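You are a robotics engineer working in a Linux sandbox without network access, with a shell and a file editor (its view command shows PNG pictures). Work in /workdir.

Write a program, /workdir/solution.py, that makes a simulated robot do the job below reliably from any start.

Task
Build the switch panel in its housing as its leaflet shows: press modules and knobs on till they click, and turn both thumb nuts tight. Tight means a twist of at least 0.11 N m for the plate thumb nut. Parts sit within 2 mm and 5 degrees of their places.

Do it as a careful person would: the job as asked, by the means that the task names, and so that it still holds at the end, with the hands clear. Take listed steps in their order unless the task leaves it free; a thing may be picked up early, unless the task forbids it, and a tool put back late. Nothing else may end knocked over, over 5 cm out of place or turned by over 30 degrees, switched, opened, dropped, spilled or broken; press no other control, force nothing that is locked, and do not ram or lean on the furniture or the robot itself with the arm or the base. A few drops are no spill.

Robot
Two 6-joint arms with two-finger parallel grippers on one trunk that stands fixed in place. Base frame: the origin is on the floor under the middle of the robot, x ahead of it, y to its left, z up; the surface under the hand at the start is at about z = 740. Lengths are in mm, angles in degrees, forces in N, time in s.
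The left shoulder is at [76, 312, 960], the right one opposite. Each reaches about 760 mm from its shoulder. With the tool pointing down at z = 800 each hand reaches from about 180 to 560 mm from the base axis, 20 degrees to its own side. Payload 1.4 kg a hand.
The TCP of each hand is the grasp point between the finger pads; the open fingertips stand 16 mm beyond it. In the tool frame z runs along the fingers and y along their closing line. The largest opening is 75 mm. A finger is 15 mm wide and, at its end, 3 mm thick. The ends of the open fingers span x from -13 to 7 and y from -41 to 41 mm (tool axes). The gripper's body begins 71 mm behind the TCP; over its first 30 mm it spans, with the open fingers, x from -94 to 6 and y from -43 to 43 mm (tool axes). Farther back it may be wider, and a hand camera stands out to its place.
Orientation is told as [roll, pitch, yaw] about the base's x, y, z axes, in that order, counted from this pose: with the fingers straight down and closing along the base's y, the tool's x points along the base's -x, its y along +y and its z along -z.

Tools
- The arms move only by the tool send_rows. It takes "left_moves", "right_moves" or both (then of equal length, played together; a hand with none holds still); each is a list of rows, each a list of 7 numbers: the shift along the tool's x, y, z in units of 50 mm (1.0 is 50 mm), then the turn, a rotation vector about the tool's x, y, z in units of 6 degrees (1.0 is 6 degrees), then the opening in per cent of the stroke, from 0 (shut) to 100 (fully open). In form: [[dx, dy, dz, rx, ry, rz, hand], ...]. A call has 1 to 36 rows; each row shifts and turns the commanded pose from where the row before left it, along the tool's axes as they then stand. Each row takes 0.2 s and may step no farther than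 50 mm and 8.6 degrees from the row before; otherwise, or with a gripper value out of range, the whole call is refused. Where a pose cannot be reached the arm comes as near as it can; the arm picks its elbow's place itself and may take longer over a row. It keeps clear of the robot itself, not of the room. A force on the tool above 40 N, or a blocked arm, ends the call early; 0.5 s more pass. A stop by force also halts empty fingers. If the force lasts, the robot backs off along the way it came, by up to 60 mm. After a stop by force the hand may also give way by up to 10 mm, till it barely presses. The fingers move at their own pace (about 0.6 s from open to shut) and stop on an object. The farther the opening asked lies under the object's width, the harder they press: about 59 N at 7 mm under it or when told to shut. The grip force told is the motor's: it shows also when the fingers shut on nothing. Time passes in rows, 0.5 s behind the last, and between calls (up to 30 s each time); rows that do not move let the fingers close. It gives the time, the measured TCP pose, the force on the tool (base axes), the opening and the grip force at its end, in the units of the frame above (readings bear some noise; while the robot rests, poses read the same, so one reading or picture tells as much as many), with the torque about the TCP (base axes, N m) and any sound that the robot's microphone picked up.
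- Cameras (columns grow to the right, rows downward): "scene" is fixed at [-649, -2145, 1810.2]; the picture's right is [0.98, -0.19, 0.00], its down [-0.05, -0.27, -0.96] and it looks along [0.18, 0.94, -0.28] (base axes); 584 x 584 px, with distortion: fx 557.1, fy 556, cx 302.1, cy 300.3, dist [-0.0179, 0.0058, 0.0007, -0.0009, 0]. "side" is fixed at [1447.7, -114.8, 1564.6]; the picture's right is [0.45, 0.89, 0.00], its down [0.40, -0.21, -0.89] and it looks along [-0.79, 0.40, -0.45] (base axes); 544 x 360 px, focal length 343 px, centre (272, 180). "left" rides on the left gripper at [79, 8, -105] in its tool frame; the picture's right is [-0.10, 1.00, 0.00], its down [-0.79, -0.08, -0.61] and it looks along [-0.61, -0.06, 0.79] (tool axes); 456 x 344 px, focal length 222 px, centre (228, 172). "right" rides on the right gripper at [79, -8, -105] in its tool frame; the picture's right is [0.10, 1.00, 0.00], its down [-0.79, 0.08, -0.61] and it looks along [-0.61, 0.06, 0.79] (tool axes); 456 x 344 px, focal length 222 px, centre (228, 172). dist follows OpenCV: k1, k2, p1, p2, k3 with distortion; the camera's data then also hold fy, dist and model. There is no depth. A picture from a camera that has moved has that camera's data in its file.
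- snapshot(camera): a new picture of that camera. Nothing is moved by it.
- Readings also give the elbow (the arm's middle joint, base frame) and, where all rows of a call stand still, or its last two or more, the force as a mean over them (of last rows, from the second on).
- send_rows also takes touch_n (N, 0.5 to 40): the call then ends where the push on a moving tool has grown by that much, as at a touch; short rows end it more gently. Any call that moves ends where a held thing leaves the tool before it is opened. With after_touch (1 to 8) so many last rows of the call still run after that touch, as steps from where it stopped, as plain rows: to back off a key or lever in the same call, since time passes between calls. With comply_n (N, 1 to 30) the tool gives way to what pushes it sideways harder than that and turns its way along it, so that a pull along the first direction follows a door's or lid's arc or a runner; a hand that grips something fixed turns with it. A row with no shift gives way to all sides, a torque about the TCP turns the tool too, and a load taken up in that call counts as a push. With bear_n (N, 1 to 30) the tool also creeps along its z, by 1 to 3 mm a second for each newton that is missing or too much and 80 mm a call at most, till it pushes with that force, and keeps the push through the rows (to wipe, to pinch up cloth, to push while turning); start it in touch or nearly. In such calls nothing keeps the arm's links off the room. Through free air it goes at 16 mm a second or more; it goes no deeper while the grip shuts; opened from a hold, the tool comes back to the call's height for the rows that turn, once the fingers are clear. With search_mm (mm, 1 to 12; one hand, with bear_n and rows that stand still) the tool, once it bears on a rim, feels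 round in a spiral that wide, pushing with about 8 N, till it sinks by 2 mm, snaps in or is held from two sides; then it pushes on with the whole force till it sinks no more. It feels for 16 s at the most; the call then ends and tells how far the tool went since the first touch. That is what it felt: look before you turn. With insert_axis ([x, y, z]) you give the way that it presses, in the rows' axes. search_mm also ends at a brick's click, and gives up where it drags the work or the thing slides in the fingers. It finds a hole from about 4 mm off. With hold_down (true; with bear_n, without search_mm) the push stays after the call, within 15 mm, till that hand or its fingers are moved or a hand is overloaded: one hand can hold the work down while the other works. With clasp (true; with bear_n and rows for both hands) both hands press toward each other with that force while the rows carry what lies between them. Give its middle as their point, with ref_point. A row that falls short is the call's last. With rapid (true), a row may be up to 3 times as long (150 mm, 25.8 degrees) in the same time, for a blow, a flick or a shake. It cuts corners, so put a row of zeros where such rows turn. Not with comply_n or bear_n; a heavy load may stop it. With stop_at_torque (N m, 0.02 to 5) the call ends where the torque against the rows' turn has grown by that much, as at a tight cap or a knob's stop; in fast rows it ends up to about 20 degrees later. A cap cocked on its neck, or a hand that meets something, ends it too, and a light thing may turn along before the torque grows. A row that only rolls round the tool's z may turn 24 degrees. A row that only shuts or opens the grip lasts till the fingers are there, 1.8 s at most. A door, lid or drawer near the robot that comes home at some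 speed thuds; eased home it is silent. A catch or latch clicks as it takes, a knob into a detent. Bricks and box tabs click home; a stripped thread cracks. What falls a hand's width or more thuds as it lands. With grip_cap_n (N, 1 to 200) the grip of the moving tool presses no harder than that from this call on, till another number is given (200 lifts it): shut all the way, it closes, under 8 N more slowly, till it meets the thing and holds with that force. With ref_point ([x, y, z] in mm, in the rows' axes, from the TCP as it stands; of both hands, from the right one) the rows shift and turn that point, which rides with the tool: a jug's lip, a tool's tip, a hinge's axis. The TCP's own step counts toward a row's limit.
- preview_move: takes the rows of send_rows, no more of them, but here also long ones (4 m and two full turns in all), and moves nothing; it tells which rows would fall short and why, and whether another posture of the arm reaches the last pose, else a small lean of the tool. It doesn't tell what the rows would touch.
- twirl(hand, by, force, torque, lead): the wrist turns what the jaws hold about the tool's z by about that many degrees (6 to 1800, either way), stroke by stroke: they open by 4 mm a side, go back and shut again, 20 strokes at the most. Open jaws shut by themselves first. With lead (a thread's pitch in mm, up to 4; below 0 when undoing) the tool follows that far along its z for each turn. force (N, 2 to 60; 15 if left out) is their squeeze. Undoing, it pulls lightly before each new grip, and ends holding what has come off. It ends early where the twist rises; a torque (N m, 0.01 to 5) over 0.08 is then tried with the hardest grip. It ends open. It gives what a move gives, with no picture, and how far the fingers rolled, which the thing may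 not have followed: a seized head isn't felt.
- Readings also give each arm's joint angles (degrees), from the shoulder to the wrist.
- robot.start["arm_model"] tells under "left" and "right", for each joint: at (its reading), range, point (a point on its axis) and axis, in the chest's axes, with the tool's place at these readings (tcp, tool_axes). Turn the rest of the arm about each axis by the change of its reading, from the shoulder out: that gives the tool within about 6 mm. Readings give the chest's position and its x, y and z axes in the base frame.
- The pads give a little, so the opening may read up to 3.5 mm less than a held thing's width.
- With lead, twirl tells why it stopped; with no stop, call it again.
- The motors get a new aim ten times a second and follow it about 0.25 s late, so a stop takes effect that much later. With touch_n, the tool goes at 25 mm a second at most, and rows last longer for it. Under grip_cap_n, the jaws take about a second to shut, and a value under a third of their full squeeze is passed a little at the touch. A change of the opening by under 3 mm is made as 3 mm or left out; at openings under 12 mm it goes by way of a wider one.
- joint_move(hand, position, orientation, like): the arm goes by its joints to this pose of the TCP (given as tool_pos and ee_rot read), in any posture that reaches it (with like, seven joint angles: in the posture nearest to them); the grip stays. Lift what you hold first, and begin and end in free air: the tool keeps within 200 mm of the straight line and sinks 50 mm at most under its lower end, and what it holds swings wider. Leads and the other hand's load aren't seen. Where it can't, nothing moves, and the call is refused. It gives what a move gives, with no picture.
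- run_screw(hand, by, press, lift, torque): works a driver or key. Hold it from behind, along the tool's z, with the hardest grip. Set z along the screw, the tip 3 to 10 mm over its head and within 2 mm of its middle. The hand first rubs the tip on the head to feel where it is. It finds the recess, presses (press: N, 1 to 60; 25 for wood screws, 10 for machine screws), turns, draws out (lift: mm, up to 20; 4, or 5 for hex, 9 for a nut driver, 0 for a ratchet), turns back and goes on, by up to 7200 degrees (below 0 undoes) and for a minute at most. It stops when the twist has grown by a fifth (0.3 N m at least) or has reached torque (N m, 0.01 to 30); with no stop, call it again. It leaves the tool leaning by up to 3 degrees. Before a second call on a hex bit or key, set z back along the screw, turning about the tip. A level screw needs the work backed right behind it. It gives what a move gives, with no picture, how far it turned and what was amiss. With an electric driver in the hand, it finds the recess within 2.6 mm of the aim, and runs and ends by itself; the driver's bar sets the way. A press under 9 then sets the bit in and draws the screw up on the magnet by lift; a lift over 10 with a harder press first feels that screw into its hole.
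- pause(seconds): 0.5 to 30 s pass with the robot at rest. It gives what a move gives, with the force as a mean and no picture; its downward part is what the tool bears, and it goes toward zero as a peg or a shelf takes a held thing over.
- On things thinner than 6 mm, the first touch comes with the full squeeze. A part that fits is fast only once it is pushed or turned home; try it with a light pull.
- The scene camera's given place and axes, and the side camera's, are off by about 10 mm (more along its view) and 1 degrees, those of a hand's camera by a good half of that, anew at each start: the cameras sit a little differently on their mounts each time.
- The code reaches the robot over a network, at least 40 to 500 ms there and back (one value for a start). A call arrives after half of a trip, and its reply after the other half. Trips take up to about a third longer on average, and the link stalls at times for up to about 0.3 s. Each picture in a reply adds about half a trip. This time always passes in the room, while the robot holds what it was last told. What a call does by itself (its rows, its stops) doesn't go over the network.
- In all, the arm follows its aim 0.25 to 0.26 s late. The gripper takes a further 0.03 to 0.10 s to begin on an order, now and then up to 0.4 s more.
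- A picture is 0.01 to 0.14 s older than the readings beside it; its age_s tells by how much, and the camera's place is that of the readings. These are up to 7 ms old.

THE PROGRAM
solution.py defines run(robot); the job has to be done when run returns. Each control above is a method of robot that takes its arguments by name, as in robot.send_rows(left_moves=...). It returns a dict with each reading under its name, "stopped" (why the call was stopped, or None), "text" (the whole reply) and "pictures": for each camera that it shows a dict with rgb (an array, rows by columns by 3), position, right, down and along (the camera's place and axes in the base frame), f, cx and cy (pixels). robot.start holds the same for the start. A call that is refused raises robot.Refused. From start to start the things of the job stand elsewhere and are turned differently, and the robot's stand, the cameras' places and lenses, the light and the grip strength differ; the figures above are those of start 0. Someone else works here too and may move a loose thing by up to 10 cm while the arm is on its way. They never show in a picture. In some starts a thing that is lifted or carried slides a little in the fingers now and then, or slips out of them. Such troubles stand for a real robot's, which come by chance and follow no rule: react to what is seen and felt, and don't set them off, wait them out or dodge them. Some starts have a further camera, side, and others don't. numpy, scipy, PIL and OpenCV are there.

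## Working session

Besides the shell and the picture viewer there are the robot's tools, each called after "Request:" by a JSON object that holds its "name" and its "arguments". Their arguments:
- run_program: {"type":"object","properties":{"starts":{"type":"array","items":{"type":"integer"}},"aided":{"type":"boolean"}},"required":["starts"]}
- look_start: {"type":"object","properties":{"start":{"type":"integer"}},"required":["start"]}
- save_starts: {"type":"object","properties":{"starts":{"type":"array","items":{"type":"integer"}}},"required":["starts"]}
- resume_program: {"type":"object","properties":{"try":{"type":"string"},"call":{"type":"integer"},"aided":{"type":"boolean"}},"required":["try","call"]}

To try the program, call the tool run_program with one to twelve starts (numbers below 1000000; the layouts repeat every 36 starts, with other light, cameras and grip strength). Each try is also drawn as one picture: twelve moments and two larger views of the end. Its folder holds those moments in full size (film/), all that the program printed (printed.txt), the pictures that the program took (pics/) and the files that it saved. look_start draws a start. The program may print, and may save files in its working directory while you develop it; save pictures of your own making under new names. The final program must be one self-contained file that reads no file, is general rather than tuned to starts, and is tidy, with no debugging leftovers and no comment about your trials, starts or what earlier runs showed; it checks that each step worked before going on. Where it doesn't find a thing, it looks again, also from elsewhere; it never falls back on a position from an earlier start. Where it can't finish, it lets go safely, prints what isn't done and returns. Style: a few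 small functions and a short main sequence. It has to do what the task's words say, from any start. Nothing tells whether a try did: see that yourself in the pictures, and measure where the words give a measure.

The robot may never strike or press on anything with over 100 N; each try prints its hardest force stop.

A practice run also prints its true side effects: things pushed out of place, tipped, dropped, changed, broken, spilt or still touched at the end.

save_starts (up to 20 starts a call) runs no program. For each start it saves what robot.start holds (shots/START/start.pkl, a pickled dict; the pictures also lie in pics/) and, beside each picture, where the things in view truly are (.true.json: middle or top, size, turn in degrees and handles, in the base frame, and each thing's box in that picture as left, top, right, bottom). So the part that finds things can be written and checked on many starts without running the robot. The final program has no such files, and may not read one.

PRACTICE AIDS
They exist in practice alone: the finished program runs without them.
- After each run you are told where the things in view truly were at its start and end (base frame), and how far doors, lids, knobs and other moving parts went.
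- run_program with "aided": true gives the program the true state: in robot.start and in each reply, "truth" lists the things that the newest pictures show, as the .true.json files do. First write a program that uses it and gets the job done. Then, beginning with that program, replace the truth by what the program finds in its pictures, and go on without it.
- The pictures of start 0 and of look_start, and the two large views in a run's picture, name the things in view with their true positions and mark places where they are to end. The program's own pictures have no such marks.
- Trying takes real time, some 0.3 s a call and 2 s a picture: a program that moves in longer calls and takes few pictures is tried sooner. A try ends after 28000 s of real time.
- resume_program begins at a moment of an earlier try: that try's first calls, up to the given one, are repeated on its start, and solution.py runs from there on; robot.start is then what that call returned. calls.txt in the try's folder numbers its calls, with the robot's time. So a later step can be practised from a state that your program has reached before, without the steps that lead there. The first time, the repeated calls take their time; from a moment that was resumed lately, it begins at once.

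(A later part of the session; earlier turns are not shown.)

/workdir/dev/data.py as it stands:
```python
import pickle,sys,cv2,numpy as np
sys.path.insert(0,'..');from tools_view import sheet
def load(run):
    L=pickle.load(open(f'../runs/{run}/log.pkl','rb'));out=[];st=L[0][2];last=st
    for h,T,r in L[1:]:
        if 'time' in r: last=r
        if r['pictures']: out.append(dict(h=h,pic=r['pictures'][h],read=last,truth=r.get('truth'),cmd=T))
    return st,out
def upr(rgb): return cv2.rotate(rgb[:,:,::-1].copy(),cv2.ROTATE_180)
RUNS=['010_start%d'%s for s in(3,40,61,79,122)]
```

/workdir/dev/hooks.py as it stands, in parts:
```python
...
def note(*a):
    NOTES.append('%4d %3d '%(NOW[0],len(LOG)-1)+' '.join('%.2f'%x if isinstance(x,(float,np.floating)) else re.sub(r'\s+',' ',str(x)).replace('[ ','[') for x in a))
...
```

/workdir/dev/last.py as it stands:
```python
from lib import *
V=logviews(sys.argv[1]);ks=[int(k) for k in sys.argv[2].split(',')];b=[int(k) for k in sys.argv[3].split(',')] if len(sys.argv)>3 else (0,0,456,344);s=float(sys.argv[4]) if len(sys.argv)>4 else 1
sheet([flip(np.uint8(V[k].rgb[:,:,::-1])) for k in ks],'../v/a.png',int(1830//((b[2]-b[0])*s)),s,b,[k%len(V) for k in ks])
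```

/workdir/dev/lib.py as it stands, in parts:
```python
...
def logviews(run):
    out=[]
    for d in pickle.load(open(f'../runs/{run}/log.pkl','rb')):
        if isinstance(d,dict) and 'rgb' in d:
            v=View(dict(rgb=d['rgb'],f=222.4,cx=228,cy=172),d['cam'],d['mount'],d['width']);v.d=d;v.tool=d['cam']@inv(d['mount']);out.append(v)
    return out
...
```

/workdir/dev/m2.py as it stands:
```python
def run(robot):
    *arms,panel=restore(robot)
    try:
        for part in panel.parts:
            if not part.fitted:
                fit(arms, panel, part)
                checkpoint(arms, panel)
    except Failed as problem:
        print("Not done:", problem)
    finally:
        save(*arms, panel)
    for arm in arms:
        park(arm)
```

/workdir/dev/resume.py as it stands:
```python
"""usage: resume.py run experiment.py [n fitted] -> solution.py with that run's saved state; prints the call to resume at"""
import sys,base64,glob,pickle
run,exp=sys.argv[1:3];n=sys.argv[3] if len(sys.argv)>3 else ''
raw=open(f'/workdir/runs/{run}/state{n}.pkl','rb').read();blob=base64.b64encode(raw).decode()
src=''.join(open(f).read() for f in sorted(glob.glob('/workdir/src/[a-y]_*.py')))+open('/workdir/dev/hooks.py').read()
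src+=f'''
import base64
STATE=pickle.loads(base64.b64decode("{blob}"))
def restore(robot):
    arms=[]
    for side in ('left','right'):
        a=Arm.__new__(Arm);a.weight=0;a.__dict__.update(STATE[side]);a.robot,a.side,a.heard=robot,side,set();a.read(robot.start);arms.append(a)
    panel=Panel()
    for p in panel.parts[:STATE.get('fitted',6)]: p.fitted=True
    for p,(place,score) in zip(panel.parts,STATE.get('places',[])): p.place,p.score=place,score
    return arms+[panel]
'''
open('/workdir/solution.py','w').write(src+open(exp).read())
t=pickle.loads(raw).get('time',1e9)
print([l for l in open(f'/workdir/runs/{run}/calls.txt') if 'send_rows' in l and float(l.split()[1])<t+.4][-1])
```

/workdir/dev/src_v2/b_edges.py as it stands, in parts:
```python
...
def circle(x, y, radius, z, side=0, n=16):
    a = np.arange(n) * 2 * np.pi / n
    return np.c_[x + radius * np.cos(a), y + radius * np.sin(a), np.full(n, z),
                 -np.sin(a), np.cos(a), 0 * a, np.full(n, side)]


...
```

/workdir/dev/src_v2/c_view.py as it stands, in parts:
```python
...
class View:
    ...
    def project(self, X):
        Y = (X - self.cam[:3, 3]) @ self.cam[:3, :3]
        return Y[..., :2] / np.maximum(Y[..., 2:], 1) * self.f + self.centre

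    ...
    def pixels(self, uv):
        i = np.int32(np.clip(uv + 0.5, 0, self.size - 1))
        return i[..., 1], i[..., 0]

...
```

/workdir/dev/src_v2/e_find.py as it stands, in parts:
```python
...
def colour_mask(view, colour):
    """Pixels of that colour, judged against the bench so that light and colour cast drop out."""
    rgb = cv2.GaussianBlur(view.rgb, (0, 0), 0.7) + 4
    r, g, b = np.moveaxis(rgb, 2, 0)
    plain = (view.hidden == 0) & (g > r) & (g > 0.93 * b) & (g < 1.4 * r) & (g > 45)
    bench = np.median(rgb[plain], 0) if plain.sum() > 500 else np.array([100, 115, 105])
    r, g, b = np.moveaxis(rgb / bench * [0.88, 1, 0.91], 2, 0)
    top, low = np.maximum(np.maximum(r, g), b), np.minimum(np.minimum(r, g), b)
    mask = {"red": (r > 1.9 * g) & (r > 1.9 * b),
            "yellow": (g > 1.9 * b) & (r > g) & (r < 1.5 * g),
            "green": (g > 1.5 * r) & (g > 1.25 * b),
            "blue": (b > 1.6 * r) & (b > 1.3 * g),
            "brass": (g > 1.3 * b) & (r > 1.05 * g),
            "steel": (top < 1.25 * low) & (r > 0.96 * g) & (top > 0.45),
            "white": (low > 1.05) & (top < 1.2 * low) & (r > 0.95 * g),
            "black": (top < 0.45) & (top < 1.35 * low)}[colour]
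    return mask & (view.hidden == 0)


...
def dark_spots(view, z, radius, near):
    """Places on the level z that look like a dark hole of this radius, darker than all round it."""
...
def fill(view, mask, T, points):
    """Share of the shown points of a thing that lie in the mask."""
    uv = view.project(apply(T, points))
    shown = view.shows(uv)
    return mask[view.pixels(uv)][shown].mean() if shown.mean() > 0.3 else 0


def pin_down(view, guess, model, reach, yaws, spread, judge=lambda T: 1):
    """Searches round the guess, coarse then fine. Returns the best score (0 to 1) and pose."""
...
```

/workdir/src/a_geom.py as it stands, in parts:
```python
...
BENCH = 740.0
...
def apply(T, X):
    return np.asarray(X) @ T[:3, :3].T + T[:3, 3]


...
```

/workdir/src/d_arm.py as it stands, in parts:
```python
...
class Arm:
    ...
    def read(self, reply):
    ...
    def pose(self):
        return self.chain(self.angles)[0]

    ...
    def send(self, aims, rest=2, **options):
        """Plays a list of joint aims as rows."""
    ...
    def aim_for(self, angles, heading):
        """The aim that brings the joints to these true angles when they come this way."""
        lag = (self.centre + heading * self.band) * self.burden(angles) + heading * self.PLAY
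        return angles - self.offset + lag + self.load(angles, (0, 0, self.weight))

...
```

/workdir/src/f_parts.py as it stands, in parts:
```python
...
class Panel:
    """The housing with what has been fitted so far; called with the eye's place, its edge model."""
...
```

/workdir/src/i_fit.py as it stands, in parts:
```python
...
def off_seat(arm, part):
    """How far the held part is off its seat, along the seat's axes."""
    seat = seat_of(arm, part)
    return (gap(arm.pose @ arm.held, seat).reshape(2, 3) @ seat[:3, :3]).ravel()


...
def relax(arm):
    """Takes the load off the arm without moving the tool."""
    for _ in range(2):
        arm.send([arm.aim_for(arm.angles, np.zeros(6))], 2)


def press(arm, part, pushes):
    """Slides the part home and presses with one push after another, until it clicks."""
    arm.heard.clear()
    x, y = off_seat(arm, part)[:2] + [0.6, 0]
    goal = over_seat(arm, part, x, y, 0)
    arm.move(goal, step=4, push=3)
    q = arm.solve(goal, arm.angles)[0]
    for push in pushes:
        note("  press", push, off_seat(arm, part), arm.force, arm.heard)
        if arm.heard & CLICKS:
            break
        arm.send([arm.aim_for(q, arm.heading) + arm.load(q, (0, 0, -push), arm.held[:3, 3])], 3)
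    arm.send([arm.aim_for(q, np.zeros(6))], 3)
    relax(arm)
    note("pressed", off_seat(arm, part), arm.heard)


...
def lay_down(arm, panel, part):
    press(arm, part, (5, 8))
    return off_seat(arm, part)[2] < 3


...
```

```bash
cd /workdir; cat > dev/brief.sh <<'E'
#!/bin/sh
# notes without the idle strokes
awk '/  stroke|^ *[0-9]+ +-?[0-9]+   *\[/{n++; keep[n%4]=$0; next} {if(n){print "   ..." n/2 " strokes"; for(i=n-3;i<=n;i++) if(i>0) print keep[i%4]; n=0} print}' /workdir/runs/$1/notes.txt | cut -c1-160
E
sh dev/brief.sh 028_start169
```

```text
   0  -1 ===== cover plate
 447   0 rehearse 0.77 [0.8 -1.1 1.2 -0.1 -0. -0.1] [-0.1 0.5 1.3 -0.2 -0.3 -0. ]
 447   1 rehearse 0.79 [0. -0. 0. -0.1 -0. -0. ] [-0.1 0.5 1.3 -0.2 -0.3 -0. ]
 454   2 spot 65 0.20 [1.7 -0. 1.8 0.1 0. -0.1]
 461   3 spot 30 0.10 [0.3 -2.5 -1.4 -0. 0. -0.2]
 472   3 down 1 [-0.7 0.2 -0.2 0.1 0.2 -0.3] lean 53
 472   4 spot 0 0.15 [-0.3 -0.4 -0.6 -0. 0. -0.1]
 472   4 settle 0
 474   4 shut right 69.40
 481   5 measure 0.89 [-0.2 0.2 0.1 -0.3 -0.3 0.1] off [-2.9 -7.7 18.8 -1.4 1.3 0. ]
 488   6 measure 0.84 [0.2 0. 0.1 -0. -0.1 0. ] off [1.3 1.6 18.2 0.3 -0. 0.4]
 501   6 settled 0.50 0.00 3 8 [0.8 0.2 15.8 0.2 -0.1 -0. ]
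 503   6  landed [-0.7 -1.1 -5.5 -0.1 0.3 -0. ]
 504   6  stir 0 [-1.5 -1.1 -12.7 -0.1 0.6 0. ]
 506   6  press 5 [-0.2 -1.3 1.5 0.2 -0.4 0. ] [12.3 11.9 -2.1] set()
 507   6  press 8 [-1. -1.2 0.6 0.1 -0.3 0.1] [5.7 3.8 -0.1] set()
 513   6 pressed [-0.4 -0.8 3.6 0.2 -0.6 0.1] set()
 529   6 ===== cover plate
 534   7 rehearse 0.77 [-1.1 -2.5 1.1 -0. -0.3 -0.4] [-0.6 -0.9 -2.4 0.4 0.7 0.4]
 534   8 rehearse 0.77 [-0.1 -0. -0. -0. -0.3 -0. ] [-0.7 -0.9 -2.4 0.4 0.7 0.4]
 541   9 spot 65 0.21 [2.9 3.5 1. -0.1 0.3 1. ]
 549  10 spot 30 0.14 [-0.1 -2.7 -1.4 -0. 0. -0.2]
 563  10 down 2 [0.1 -0.4 -0.1 -0.2 0. -0.2] lean 53
 563  11 spot 0 0.17 [-0.5 0.6 -0.3 -0. 0. -0.1]
 565  11 settle 1
 567  11 shut right 69.40
 573  12 measure 0.89 [0.2 -0.7 -0.1 -0.5 -0.5 0.2] off [-1.3 -6.1 22.5 -1.3 0.8 0.3]
 587  13 measure 0.85 [0.1 -0. 0. 0. -0.1 0. ] off [1.9 2. 21.2 0.2 -0. -0. ]
 590  13 settled 0.50 0.00 7 2 [1.1 0.3 16.8 -0.4 0.3 -0. ]
 592  13  landed [0.5 -0.2 0.1 -0.6 0.5 -0. ]
 593  13  stir 0 [0.6 0.3 -1.6 -0.3 0.6 -0.3]
 596  13  stir 1 [2.2 1.8 -2.1 0.1 0.3 -0.4]
 598  13  stir 2 [2.5 1.7 -1.9 0. 0.2 -0.5]
 600  13  stir 3 [2.8 1.4 -1.8 0. 0.1 -0.6]
 603  13  stir 4 [2.9 1.6 -1.9 0.1 0.1 -0.7]
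 605  13  stir 5 [3. 1.7 -1.7 0.2 0. -0.7]
 608  13  stir 6 [4.8 -0.6 -1.6 0. -0.1 -1. ]
 615  14 measure 0.80 [0.2 0. 0.1 0.1 0. 0. ] off [-0.4 0.6 18.4 -0.1 -0.1 -0.1]
 617  14 settled -0.50 0.00 3 1 [0.9 1.3 19.5 -0.3 -0.4 0.2]
 618  14  landed [0.7 1.1 -0. -0.5 -0.2 0.2]
 619  14  stir 0 [0.1 1.6 -4. -0.5 0.2 0.2]
 622  14  stir 1 [0.5 1.9 -3.9 -0.4 0.2 0.2]
 624  14  stir 2 [-0.3 1.7 -9.7 -0.4 0.2 0.2]
 626  14  press 5 [0.8 2. -1.2 -0.1 -0.1 -0. ] [-1.1 0.3 4.3] set()
 627  14  press 8 [0.7 1.8 -2.4 -0.2 0. -0.1] [-9.5 -7.8 5.8] set()
 634  14 pressed [1.7 2.5 1.6 0.1 -0.3 -0.2] set()
 639  14 ===== thumb nut
 648  15 spot 65 -0.68 [-473.3 -34.1 -746.5 -0.2 0. 1. ]
 658  16 survey thumb nut 0.25 [-136.6 -47.1 -38.1] -0.55
 666  17 spot 65 -0.68 [-474.8 -35. -743.7 -0.2 -0.2 0.5]
 676  18 survey thumb nut 0.25 [-137.2 -47.5 -37. ] -0.55
 684  19 spot 65 -0.68 [-474.1 -34.5 -744.9 -0.2 -0.2 0.5]
 694  20 survey thumb nut 0.23 [-138.1 -49.1 -36.3] -0.55
 702  21 spot 65 -0.68 [-473.2 -32.9 -745.6 -0.2 -0.2 0.5]
 712  22 survey thumb nut 0.28 [-137.6 -48.4 -36.4] -0.55
 721  23 spot 65 -0.68 [-473.7 -33.7 -745.4 -0.2 -0.2 0.5]
 731  24 survey thumb nut 0.28 [-138.4 -48.8 -36.3] -0.55
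 739  25 spot 65 -0.68 [-473. -33.2 -745.6 -0.2 -0.2 0.5]
```

```bash
cd /workdir/dev && python last.py 028_start169 15,16 0,100,456,344 2
```

```text
(no output)
```

View /workdir/v/a.png

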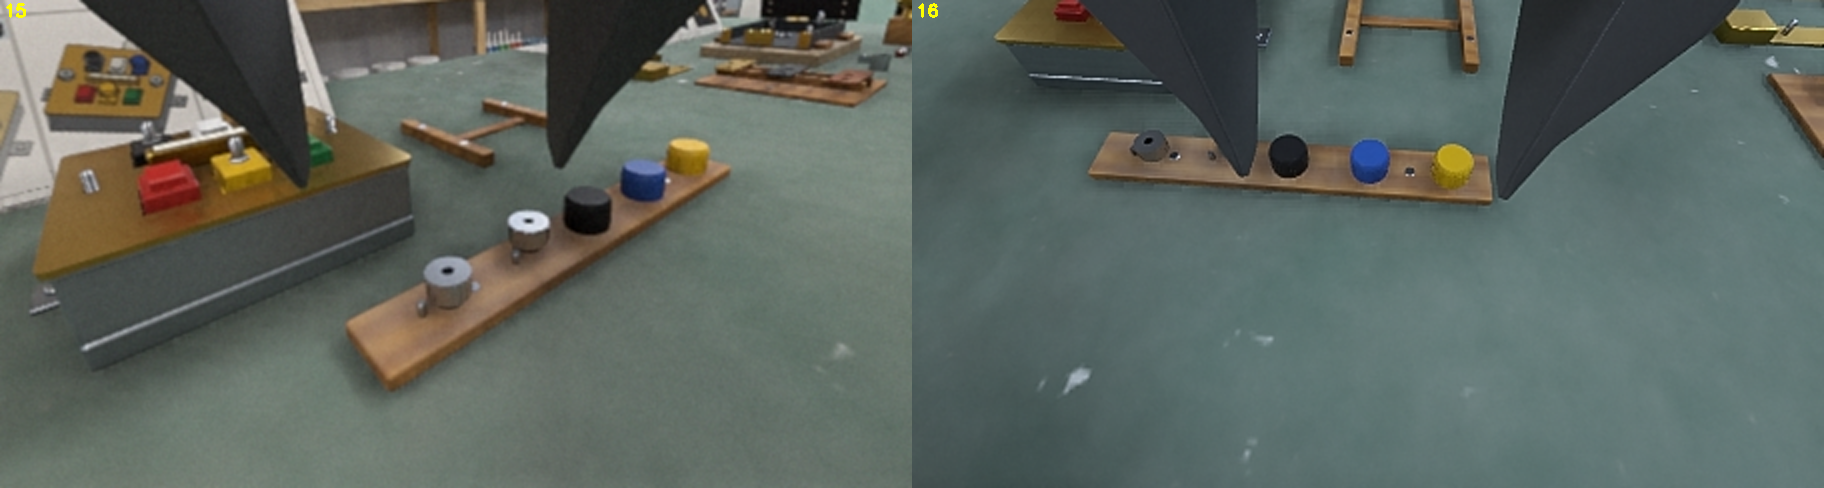

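```bash
cd /workdir/dev && cat > k9.py <<'E'
from lib import *
V=logviews('028_start169');nut=Panel().nuts[0]
for i in (15,16):
    v=V[i];mask,face=colour_mask(v,'steel'),circle(0,0,6.2,14,n=12)[:,:3]
    rgb=cv2.GaussianBlur(v.rgb,(0,0),.7)+4;r,g,b=np.moveaxis(rgb,2,0);plain=(v.hidden==0)&(g>r)&(g>.93*b)&(g<1.4*r)&(g>45);bench=np.median(rgb[plain],0);print('bench',bench)
    for p in dark_spots(v,BENCH+22,2.6,apply(v.d['housing'],(-137,-47,0))):
        T=pose(p-[0,0,14]);print(i,p,fill(v,mask,T,face),np.median(rgb[v.pixels(v.project(apply(T,face)))],0)/bench*[.88,1,.91],pin_down(v,T,nut,(10,6,9),(0,),(20,20,4,.3,.3,.1))[0])
E
python k9.py
```

```text
bench [105.24 117.49 109.03]
15 [477.36  26.73 762.  ] 0.0 [1.29 1.36 1.44] 0.7962962962962963
15 [482.58 -27.32 762.  ] 0.0 [1.79 1.88 1.94] 0.8909090909090909
bench [ 96.39 117.4  115.7 ]
16 [441.35 -70.35 762.  ] 0.0 [0.81 0.86 0.69] 0.5454545454545454
16 [459.4   16.23 762.  ] 0.0 [1.03 0.82 0.65] 0.5178571428571429
16 [458.61  40.43 762.  ] 0.3333333333333333 [0.93 0.76 0.61] 0.9272727272727272
16 [468.75  35.6  762.  ] 1.0 [0.65 0.64 0.64] 0.9272727272727272
```

```bash
cd /workdir && cat > dev/sub.py <<'E'
def sub(p,*pairs):
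    p='/workdir/'+p;s=open(p).read()
    for a,b in pairs:
        assert a in s,(p,a)
        s=s.replace(a,b)
    open(p,'w').write(s)
E
cd dev && python - <<'E'
from sub import sub
sub('src/e_find.py',('(top < 1.25 * low) & (r > 0.96 * g) & (top > 0.45)','(top < 1.3 * low) & (r + b > 1.88 * g) & (top > 0.4)'))
sub('src/i_fit.py',('''    """Slides the part home and presses with one push after another, until it clicks."""
    arm.heard.clear()
''','''    """Slides the part home and presses, push after push, until it clicks. Returns how high it stayed."""
    arm.heard, arm.weight = set(), 0
'''),
('''    arm.send([arm.aim_for(q, np.zeros(6))], 3)
    relax(arm)
    note("pressed", off_seat(arm, part), arm.heard)
''','''    height = off_seat(arm, part)[2]
    arm.send([arm.aim_for(q, np.zeros(6))], 3)
    relax(arm)
    note("pressed", height, off_seat(arm, part), arm.heard)
    return height
'''),
('''    press(arm, part, (5, 8))
    return off_seat(arm, part)[2] < 3
''','''    return press(arm, part, (5, 9)) < 3
'''))
E
python resume.py 028_start169 m2.py 7
```

```text
347 639.3 s send_rows
```

```bash
cd /workdir; ls; ls src dev; wc -l src/*.py solution.py
```

```text
dev
pics
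runs
shots
solution.py
src
start0
tools_view.py
v
dev:
an1.py
an10.py
an11.py
an12.py
an13.py
an14.py
an2.py
an3.py
an4.py
an5.py
an6.py
an7.py
an8.py
an9.py
base0.py
brief.sh
build.sh
cal.pkl
cal.py
data.py
e1.py
e10.py
e11.py
e12.py
e13.py
e14.py
e15.py
e16.py
e17.py
e18.py
e19.py
e2.py
e20.py
e3.py
e4.py
e5.py
e6.py
e7.py
e8.py
e9.py
f.pkl
f1.py
fitdev.py
h7.pkl
hooks.py
k1.py
k2.py
k3.py
k4.py
k5.py
k6.py
k7.py
k8.py
k9.py
kin.py
last.py
lastsend.sh
lib.py
m1.py
m2.py
m7.pkl
p7.pkl
r1.py
r2.py
resume.py
s1.py
s2.py
src_old
src_v2
sub.py
t.py
vv.py

src:
a_geom.py
b_edges.py
c_view.py
d_arm.py
e_find.py
f_parts.py
g_setup.py
h_handle.py
i_fit.py
    79 src/a_geom.py
    69 src/b_edges.py
   122 src/c_view.py
   208 src/d_arm.py
    63 src/e_find.py
   136 src/f_parts.py
    56 src/g_setup.py
   166 src/h_handle.py
   219 src/i_fit.py
  1175 solution.py
  2293 total
```

Request:
{"name": "resume_program", "arguments": {"try": "028_start169", "call": 347}}

```text
start 169: the program ran to its end; ended at 1388 s after 351 calls; force stops 0; side effects: none; picture: runs/029_start169/film.png
truly, at the start (base frame, mm): brass cover plate middle [640.0, -135.0, 760.0], turned -90.0 degrees; blue dimmer module middle [480.0, 115.0, 764.0], turned -67.0 degrees; red switch module middle [599.0, 391.0, 760.0], turned -71.0 degrees; green switch module middle [472.0, 266.0, 760.0], turned -69.0 degrees; plate thumb nut middle [475.0, 30.0, 755.0], turned -93.0 degrees; plate thumb nut middle [481.0, -22.0, 755.0], turned -87.0 degrees; black dimmer knob middle [475.0, -60.0, 756.0], turned -90.0 degrees; blue dimmer knob middle [475.0, -112.0, 756.0], turned -90.0 degrees; yellow dimmer knob middle [475.0, -164.0, 756.0], turned -90.0 degrees; copper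 lock lever middle [465.0, -480.0, 757.0], turned -90.0 degrees; black lock lever middle [520.0, -480.0, 757.0], turned -90.0 degrees; brass lock lever middle [575.0, -480.0, 757.0], turned -90.0 degrees; water pipe leaflet middle [470.0, 746.0, 873.0], turned -180.0 degrees; dead bolt middle [650.0, -455.0, 748.0], turned -90.0 degrees
truly, at the end (base frame, mm): brass cover plate middle [610.0, 80.0, 792.0], turned -90.0 degrees; black dimmer module middle [644.0, 111.0, 783.0], turned -90.0 degrees; white switch module middle [644.0, 80.0, 779.0], turned -90.0 degrees; blue dimmer module middle [644.0, 49.0, 783.0], turned -90.0 degrees; red switch module middle [576.0, 111.0, 779.0], turned -90.0 degrees; yellow dimmer module middle [576.0, 80.0, 783.0], turned -90.0 degrees; green switch module middle [576.0, 49.0, 779.0], turned -90.0 degrees; plate thumb nut middle [610.0, 140.0, 794.0], turned -104.0 degrees; plate thumb nut middle [481.0, -22.0, 755.0], turned -87.0 degrees; black dimmer knob middle [475.0, -60.0, 756.0], turned -90.0 degrees; blue dimmer knob middle [475.0, -112.0, 756.0], turned -90.0 degrees; yellow dimmer knob middle [475.0, -164.0, 756.0], turned -90.0 degrees; copper lock lever middle [465.0, -480.0, 757.0], turned -90.0 degrees; black lock lever middle [520.0, -480.0, 757.0], turned -90.0 degrees; brass lock lever middle [575.0, -480.0, 757.0], turned -90.0 degrees; dead bolt middle [650.0, -455.0, 748.0], turned -90.0 degrees
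Not done: the thumb nut could not be picked up
```

```bash
cd /workdir; cat src/a_geom.py src/b_edges.py src/c_view.py src/d_arm.py
```

```text
"""Builds the switch panel: modules, cover plate, thumb nuts and knobs.

Lengths are in mm, angles in degrees, poses are 4 x 4 matrices in the base frame.
"""
import re

import cv2
import numpy as np
from numpy.linalg import inv, norm
from scipy.optimize import least_squares
from scipy.spatial.transform import Rotation

BENCH = 740.0
DOWN = np.diag([-1.0, 1.0, -1.0])


class Failed(Exception):
    """A step that could not be finished."""


class Slipped(Exception):
    """The held part has left the fingers."""


# ---------------------------------------------------------------- geometry

def rot(vector):
    return Rotation.from_rotvec(np.radians(vector)).as_matrix()


def rotvec(R):
    return np.degrees(Rotation.from_matrix(R).as_rotvec())


def pose(p=(0, 0, 0), R=np.eye(3)):
    T = np.eye(4)
    T[:3, :3], T[:3, 3] = R, p
    return T


def upright(p, yaw=0.0):
    return pose(p, rot([0, 0, yaw]))


def hand_at(p, yaw=0.0, lean=0.0):
    """Tool pose whose fingers point down and forward by lean, closing level."""
    return pose(p, rot([0, 0, yaw]) @ rot([0, -lean, 0]) @ DOWN)


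def moved(T, shift=(0, 0, 0), turn=(0, 0, 0)):
    """T shifted and turned on the spot, along and about the base axes."""
    return pose(T[:3, 3] + shift, rot(turn) @ T[:3, :3])


def gap(A, B):
    """The shift and turn that take B to A."""
    return np.r_[A[:3, 3] - B[:3, 3], rotvec(A[:3, :3] @ B[:3, :3].T)]


def apply(T, X):
    return np.asarray(X) @ T[:3, :3].T + T[:3, 3]


def yaw_of(T):
    return np.degrees(np.arctan2(-T[0, 1], T[1, 1]))


def tilt_of(T):
    return np.degrees(np.arccos(np.clip(T[2, 2], -1, 1)))


def grid(*axes):
    return np.stack(np.meshgrid(*axes, indexing="ij"), -1).reshape(-1, len(axes))


def span(reach, step):
    return np.arange(-(reach // step), reach // step + 1) * step


# ---------------------------------------------------------------- edge models
# An edge model has one row a sample: point, tangent, and which side is brighter (0: either).

def line(a, b, side=0, n=5, margin=0.15):
    a, b = np.array(a, float), np.array(b, float)
    t = np.linspace(margin, 1 - margin, n)[:, None]
    return np.c_[a + (b - a) * t, np.tile((b - a) / norm(b - a), (n, 1)), np.full(n, side)]


def rectangle(x, y, length, width, z, side=0, n=5):
    c = [(x + i * length / 2, y + j * width / 2, z) for i, j in ((1, 1), (-1, 1), (-1, -1), (1, -1))]
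    return np.vstack([line(c[i - 1], c[i], side, n) for i in range(4)])


def circle(x, y, radius, z, side=0, n=16):
    a = np.arange(n) * 2 * np.pi / n
    return np.c_[x + radius * np.cos(a), y + radius * np.sin(a), np.full(n, z),
                 -np.sin(a), np.cos(a), 0 * a, np.full(n, side)]


def in_sight(eye, X, boxes):
    """Which points no box (x, y, length, width, bottom, top) hides from the eye."""
    seen, ray = np.ones(len(X), bool), eye - X + 1e-9
    for x, y, length, width, z0, z1 in boxes:
        a = (np.array([x - length / 2, y - width / 2, z0]) + 0.05 - X) / ray
        b = (np.array([x + length / 2, y + width / 2, z1]) - 0.05 - X) / ray
        seen &= np.maximum(np.minimum(a, b).max(1), 0) >= np.maximum(a, b).min(1)
    return seen


def box_edges(box):
    x, y, length, width, z0, z1 = box
    posts = [line((x + i * length / 2, y + j * width / 2, z0), (x + i * length / 2, y + j * width / 2, z1), 0, 4, 0.25)
             for i in (-1, 1) for j in (-1, 1)]
    return np.vstack([rectangle(x, y, length, width, z, 0, 6) for z in (z0, z1)] + posts)


def drum_edges(eye, radius, z0, z1, fillet=0.0, n=32):
    """Outline of an upright drum on the z axis: far top rim, near foot and the two flanks."""
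    top, foot = circle(0, 0, radius - fillet, z1 - fillet, 0, n), circle(0, 0, radius, z0, 0, n)
    out = foot[:, :3] * [1, 1, 0] / radius
    facing = out @ eye - radius
    up = np.arctan2(-facing, eye[2] - z1)[:, None]
    top[:, :3] += fillet * (out * np.cos(up) + np.sin(up) * [0, 0, 1])
    edges = [top[facing < -0.1 * norm(eye[:2])], foot[facing > 0.15 * norm(eye[:2])]]
    for s in (-1, 1):
        a = np.arctan2(eye[1], eye[0]) + s * np.arccos(min(radius / norm(eye[:2]), 1))
        x, y = radius * np.cos(a), radius * np.sin(a)
        edges.append(line((x, y, z0), (x, y, z1 - fillet), 0, 8, 0.1))
    return np.vstack(edges)


FINGER = np.array([(5.42, 2.62, 15.39), (5.33, 7.53, -11.91), (5.44, 23.76, -51.05), (4.76, -0.04, 15.12),
                   (-5.68, -0.05, 15.02), (-18.71, 0.05, 1.11), (-47.85, 2.05, -31.16)])


def finger_corners(width, side):
    return (FINGER + [0, width / 2, 0]) * [1, side, 1]


def finger_edges(width):
    out = []
    for s in (1, -1):
        c = finger_corners(width, s)
        out += [line(c[i], c[j], -s, n) for i, j, n in ((0, 1, 6), (1, 2, 10), (4, 3, 4), (5, 4, 6), (6, 5, 6))]
        out.append(line(c[3], c[0], -s, 3, 0.4))
    return np.vstack(out)


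# ---------------------------------------------------------------- pictures

class View:
    """One picture of a hand camera, with the true pose of that camera."""

    def __init__(self, picture, cam, mount=None, width=None):
        self.rgb = np.float32(picture["rgb"])
        self.f, self.centre = picture["f"], np.array([picture["cx"], picture["cy"]])
        self.size = np.array(self.rgb.shape[1::-1])
        self.cam = cam
        self.hidden = np.zeros(self.rgb.shape[:2], np.uint8)
        if mount is not None:
            self.hide_gripper(cam @ inv(mount), width)
        self.log, self.light = np.log(self.rgb + 25) * 60, (self.rgb / 255) ** 2.2

    def hide(self, corners, margin=2):
        hull = cv2.convexHull(np.int32(np.clip(self.project(corners), -3000, 3000) + 0.5))
        cv2.fillConvexPoly(self.hidden, hull, 1)
        cv2.polylines(self.hidden, [hull], True, 1, 2 * margin)

    def hide_part(self, T, part):
        for x, y, length, width, z0, z1 in part.solids:
            self.hide(apply(T, grid([x - length / 2, x + length / 2], [y - width / 2, y + width / 2], [z0, z1])))

    def hide_gripper(self, tool, width):
        for s in (1, -1):
            c = finger_corners(width, s)
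            self.hide(apply(tool, c[[0, 1, 3, 4, 5]]))
            self.hide(apply(tool, np.vstack([c[[1, 2, 5, 6]], c[[2, 2, 6]] + [(0, 9 * s, -18), (-40, 9 * s, -18), (-20, 0, -30)]])))
        self.hide(apply(tool, grid([5, -95], [-46, 46], [-62, -90])))

    def project(self, X):
        Y = (X - self.cam[:3, 3]) @ self.cam[:3, :3]
        return Y[..., :2] / np.maximum(Y[..., 2:], 1) * self.f + self.centre

    def on_level(self, uv, z):
        """Where the rays through these pixels meet the level z."""
        uv = np.asarray(uv, float)
        ray = np.concatenate([(uv - self.centre) / self.f, np.ones_like(uv[..., :1])], -1) @ self.cam[:3, :3].T
        return self.cam[:3, 3] + ray * (z - self.cam[2, 3]) / np.minimum(ray[..., 2:], -1e-3)

    def pixels(self, uv):
        i = np.int32(np.clip(uv + 0.5, 0, self.size - 1))
        return i[..., 1], i[..., 0]

    def shows(self, uv):
        return (uv > 2).all(-1) & (uv < self.size - 3).all(-1) & (self.hidden[self.pixels(uv)] == 0)

    def outline(self, T, edges):
        """Pixels, tangents and normals of an edge model at the pose T."""
        uv = self.project(apply(T, edges[:, :3]))
        t = self.project(apply(T, edges[:, :3] + 0.1 * edges[:, 3:6])) - uv
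        t /= norm(t, axis=1)[:, None] + 1e-12
        return uv, t, np.c_[-t[:, 1], t[:, 0]]

    def edges_of(self, T, model):
        return model(apply(inv(T), self.cam[:3, 3]))

    def sweep(self, T, model, shifts, yaws=(0,), blur=1.3, keep=1):
        """The shifts and yaws of T that lay the model on the strongest edges, best first."""
        smooth = cv2.GaussianBlur(self.log, (0, 0), blur)
        gx, gy = (cv2.Sobel(smooth, cv2.CV_32F, *d, scale=blur / 8) for d in ((1, 0), (0, 1)))
        found = []
        for yaw in yaws:
            A = moved(T, turn=(0, 0, yaw))
            edges = self.edges_of(A, model)[::2]
            n = self.outline(A, edges)[2]
            scores = []
            for part in np.array_split(shifts, len(shifts) // 4000 + 1):
                uv = self.project(apply(A, edges[:, :3]) + part[:, None])
                i = self.pixels(uv)
                g = gx[i] * n[:, :1] + gy[i] * n[:, 1:]
                g = np.where(edges[:, 6], g.mean(-1) * edges[:, 6], norm(g, axis=-1) / 1.7)
                scores.append((np.tanh(g / 7) * self.shows(uv)).mean(1))
            scores = np.concatenate(scores)
            for _ in range(keep):
                k = scores.argmax()
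                found.append((scores[k], moved(A, shifts[k])))
                scores[norm(shifts - shifts[k], axis=1) < 8] = -1
        return [A for _, A in sorted(found, key=lambda f: -f[0])[:keep]]

    def match(self, T, edges, reach):
        """For each sample, the picture's edge within reach across it, and whether there is one."""
        uv, t, n = self.outline(T, edges)
        s = span(reach + 1, 0.5)
        profile = 0
        for along in (-1, 0, 1):
            at = np.float32((uv + along * t)[:, None] + s[:, None] * n[:, None])
            profile = profile + cv2.remap(self.light, at, None, cv2.INTER_CUBIC, borderMode=cv2.BORDER_REPLICATE) / 3
        g, s = (profile[:, 2:] - profile[:, :-2]) / (profile.mean(1, keepdims=True) + 0.02), s[1:-1]
        g = np.where(edges[:, 6:], g.mean(2) * edges[:, 6:], norm(g, axis=2) / 1.7)
        a, b, c = g[:, :-2], g[:, 1:-1], g[:, 2:]
        peak = (b >= a) & (b >= c) & (b > 0.05)
        k = np.arange(len(g)), np.argmax(peak * b * np.exp(-0.5 * (s[1:-1] / reach) ** 2), 1)
        offset = s[1:-1][k[1]] + 0.25 * (a[k] - c[k]) / np.minimum(a[k] - 2 * b[k] + c[k], -1e-6)
        shown = self.shows(uv)
        return n, np.where(peak[k] & shown, offset, np.nan), shown

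    def fit(self, T, model, spread, reaches=(4, 3, 2, 2, 1.5), prior=None):
        """Refines T on the picture's edges, held to the prior by spread (mm, degrees).

        Returns the pose, the share of shown samples that lie on an edge, and their number.
        """
        prior, weight = T if prior is None else prior, 1 / np.square(spread)
        for reach in reaches:
            edges = self.edges_of(T, model)
            n, offset, shown = self.match(T, edges, reach)
            ok = ~np.isnan(offset)
            X, offset = edges[ok, :3], offset[ok]
            uv = self.project(apply(T, X))
            J = np.array([((self.project(apply(moved(T, d[:3], d[3:]), X)) - uv) * n[ok]).sum(1)
                          for d in np.eye(6) * 0.01]).T / 0.01
            step = np.zeros(6)
            for _ in range(8):
                w = 1 / (1 + ((offset - J @ step) / (reach / 4)) ** 2) / 0.6 ** 2
                step = np.linalg.solve(J.T @ (J * w[:, None]) + np.diag(weight),
                                       J.T @ (w * offset) + weight * gap(prior, T))
            T = moved(T, step[:3], step[3:])
        hits = int((np.abs(offset - J @ step) < 0.7).sum())
        return T, hits / max(shown.sum(), 1), hits


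# ---------------------------------------------------------------- arms

class Arm:
    """One arm, steered in joint space so that friction and softness can be allowed for."""

    JOINTS = [0, 1, 3, 4, 5, 6]
    STIFFNESS = np.array([80, 80, 80, 10, 10, 10]) * 1000 * np.pi / 180    # N mm a degree
    PLAY = np.array([0.17, 0, 0, 0, 0.1, 0.08])
    SCATTER = np.array([0.12, 0.2, 0.45, 0.22, 0.14, 0.08])

    def __init__(self, robot, side):
        start = robot.start
        model, chest = start["arm_model"][side], pose(start["chest position"], np.transpose(start["chest axes"]))
        self.robot, self.side = robot, side
        self.zero, self.limits = np.array(model["at"])[self.JOINTS], np.array(model["range"])[self.JOINTS]
        self.points = apply(chest, model["point"])[self.JOINTS]
        self.axes = (model["axis"] @ chest[:3, :3].T)[self.JOINTS]
        self.axes /= norm(self.axes, axis=1)[:, None]
        self.home = chest @ pose(model["tcp"], Rotation.from_matrix(np.transpose(model["tool_axes"])).as_matrix())
        self.offset, self.link = np.zeros(6), self.zero.copy()
        self.band, self.centre = np.array([0.33, 1.3, 0.6, 0.7, 0.65, 0.6]), np.zeros(6)
        self.heading, self.grip, self.heard = np.zeros(6), 100.0, set()
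        self.housing, self.held, self.weight = None, None, 0
        self.read(start)
        self.aim, self.command = self.q.copy(), self.read_pose
        self.told_mount = self.mount = inv(self.read_pose) @ self.camera_pose(start["pictures"][side])

    @staticmethod
    def camera_pose(picture):
        return pose(picture["position"], np.transpose([picture["right"], picture["down"], picture["along"]]))

    def chain(self, q, at=(0, 0, 0)):
        """Tool pose at the joint angles q, and the Jacobian of its point `at` (per degree)."""
        M, axes, points = np.eye(4), [], []
        for axis, point, R in zip(self.axes, self.points, rot(self.axes * (q - self.zero)[:, None])):
            axes.append(M[:3, :3] @ axis)
            points.append(apply(M, point))
            M = M @ pose(point - R @ point, R)
        T = M @ self.home
        return T, np.vstack([np.radians(np.cross(axes, apply(T, at) - points)).T, np.transpose(axes)])

    def solve(self, T, q, elbow=0):
        """Joint angles near q, the elbow bent that much at least, for the tool pose T, and their miss."""
        weight = np.array([1, 1, 1, 3, 3, 3])
        for _ in range(40):
            F, J = self.chain(q)
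            e, J = gap(T, F) * weight, J * weight[:, None]
            if norm(e) < 0.02:
                break
            step = np.linalg.solve(J.T @ J + 0.01 * np.eye(6), J.T @ e)
            q = np.clip(q + step * min(1, 15 / np.abs(step).max()), *self.limits.T)
            q[2] = max(q[2], elbow)
        return q, norm(e)

    def reaches(self, T, elbow=28):
        q, short = self.solve(T, self.zero, elbow)
        return short < 0.1 and (np.abs((q - self.offset)[:, None] - self.limits) > 5).all()

    def read(self, reply):
        def get(name):
            return np.array(reply[f"{self.side}_{name}"], float)
        R = Rotation.from_euler("xyz", get("ee_rot"), degrees=True).as_matrix() @ DOWN
        self.read_pose = pose(get("tool_pos"), R)
        self.width, self.force, self.moment = float(get("grip_width")), get("wrist_force"), get("moment")
        self.reply = reply
        self.heard.update(re.findall(r"\w+", " ".join(re.findall(r"heard: (.*)", reply["text"]))))
        self.place(self.read_pose, get("joint angles")[self.JOINTS])

    def place(self, read_pose, near):
        self.q = self.solve(read_pose, near)[0]
        self.link = np.clip(self.link, self.q - self.PLAY, self.q + self.PLAY)

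    @property
    def angles(self):
        return self.link + self.offset

    @property
    def pose(self):
        return self.chain(self.angles)[0]

    def look(self):
        picture = self.robot.snapshot(camera=self.side)["pictures"][self.side]
        self.place(self.camera_pose(picture) @ inv(self.told_mount), self.q)
        return View(picture, self.pose @ self.mount, self.mount, self.width)

    def send(self, aims, rest=2, **options):
        """Plays a list of joint aims as rows."""
        rows, aims = [], list(aims)
        while aims:
            T = self.chain(aims[0])[0]
            D = inv(self.command) @ T
            row = np.r_[D[:3, 3] / 50, rotvec(D[:3, :3]) / 6]
            if norm(row[:3]) > 0.95 or norm(row[3:]) > 1.38:
                aims.insert(0, (self.aim + aims[0]) / 2)
            else:
                rows.append([*map(float, row), self.grip])
                self.aim, self.command = aims.pop(0), T
        rows += [[0.0] * 6 + [self.grip]] * rest
        for k in range(0, len(rows), 36):
            self.read(self.robot.send_rows(**{f"{self.side}_moves": rows[k:k + 36]}, **options))
            if self.reply["stopped"]:
                self.aim, self.command = self.q.copy(), self.read_pose
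                return False
            if "out of reach" in self.reply["text"]:
                self.anchor()
                return False
        return True

    def anchor(self):
        """Rows add up, so a stop leaves their sum unsure: this makes it exact again, in free air."""
        angles = Rotation.from_matrix(self.command[:3, :3] @ DOWN).as_euler("xyz", degrees=True)
        try:
            self.read(self.robot.joint_move(hand=self.side, position=self.command[:3, 3].tolist(),
                                            orientation=angles.tolist(), like=self.reply[f"{self.side}_joint angles"]))
        except self.robot.Refused:
            self.aim, self.command = self.q.copy(), self.read_pose

    def aim_for(self, angles, heading):
        """The aim that brings the joints to these true angles when they come this way."""
        lag = (self.centre + heading * self.band) * self.burden(angles) + heading * self.PLAY
        return angles - self.offset + lag + self.load(angles, (0, 0, self.weight))

    def burden(self, angles):
        """The factor on each joint's friction: the shoulder's grows with the reach."""
        reach = norm(self.chain(angles)[0][:2, 3] - self.points[0, :2])
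        return np.array([1, (reach + 130) / 630, 1, 1, 1, 1])

    def learn(self, stuck=0):
        """Updates the friction band of the joints that were just driven."""
        lag = (self.aim - self.q - self.load(self.q, (0, 0, self.weight))) / self.burden(self.q)
        miss = lag - self.centre - self.heading * (self.band - 0.25 * stuck)
        miss = np.clip(miss, -0.8, 0.8) * (np.abs(self.heading) > 0.9)
        self.centre += 0.22 * miss
        self.band = np.clip(self.band + 0.18 * miss * self.heading, 0.1, 2.5)

    def move(self, *goals, step=35, turn=6, rest=4, push=None):
        """Moves the tool along straight lines through the goals; in touch, with a push (N) downward."""
        aims, A, q = [], self.pose, self.angles
        for B in goals:
            d = gap(B, A)
            n = int(max(norm(d[:3]) / step, norm(d[3:]) / turn)) + 1
            for k in range(1, n + 1):
                new = self.solve(moved(A, d[:3] * k / n, d[3:] * k / n), q, 22)[0]
                self.heading = np.clip(self.heading + (new - q) / 0.15, -1, 1)
                aims.append(self.aim_for(new, self.heading) + self.load(new, (0, 0, -(push or 0))))
                q = new
            A = B
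        done = self.send(aims, rest)
        if done and push is None and rest > 1:
            self.learn()
        return done

    def jaws(self, width, **options):
        """Sets the opening (mm) and waits for the fingers."""
        self.grip = float(np.clip(width / 0.75, 0, 100))
        self.send([], 5, **options)

    def load(self, angles, force, at=(0, 0, 0), torque=(0, 0, 0)):
        """How far the aims must lie beyond the joints to exert this force (N) and torque (N mm)."""
        J = self.chain(angles, at)[1]
        return (np.degrees(J[:3]).T @ force + J[3:].T @ torque) / self.STIFFNESS

    def error(self, goal, at, landing):
        """How far the tool's point `at` is from the goal, and its Jacobian.

        For a landing, the errors are those left once the shoulder alone has made up the height.
        """
        T, J = self.chain(self.angles, at)
        shear = np.eye(6)
        if landing:
            shear[[0, 1, 3, 4, 5], 2] = -J[[0, 1, 3, 4, 5], 1] / J[2, 1]
        return shear @ gap(goal @ pose(at), T @ pose(at)), shear @ J

    def nudge(self, e, J):
        """One correction of the error, by the few joints that promise to leave the least of it."""
        options = []
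        for used in grid(*[(False, True)] * 6)[1:]:
            step = np.zeros(6)
            step[used] = np.linalg.lstsq(J[:, used], e, rcond=None)[0]
            left = e - J @ step
            cost = left @ left + 0.4 * np.sum((J * self.SCATTER * used) ** 2)
            options.append((cost + 100 * (np.abs(left).max() > 0.85), step))
        step = min(options, key=lambda o: o[0])[1]
        self.heading = np.where(step != 0, np.sign(step), 0.5 * np.sign(self.heading))
        before = self.q
        self.send([self.aim_for(self.angles + step, self.heading)], 3)
        self.learn(np.abs(self.q - before) < 0.25 * np.abs(step))

    def settle(self, goal, tolerance=(1, 1, 2, 1.5, 2, 1.5), at=(0, 0, 0), height=0, tries=12):
        """Corrects until the tool's point `at` is at the goal, or that high over a landing on it."""
        for n in range(tries + 1):
            e, J = self.error(goal, at, height > 0)
            e[2] += height
            if (np.abs(e) < tolerance).all():
                return n
            if n < tries:
                self.nudge(e / tolerance, J / np.c_[list(tolerance)])
        return 99

    def land(self, goal, at, depth):
        """Lowers the tool's point by the shoulder alone, aiming this deep. Returns the aim."""
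        e, J = self.error(goal, at, True)
        q, self.heading = self.angles, np.array([0.0, 1, 0, 0, 0, 0])
        q[1] += (e[2] - depth) / J[2, 1]
        self.send([self.aim_for(q, self.heading)], 2)
        return self.aim
```

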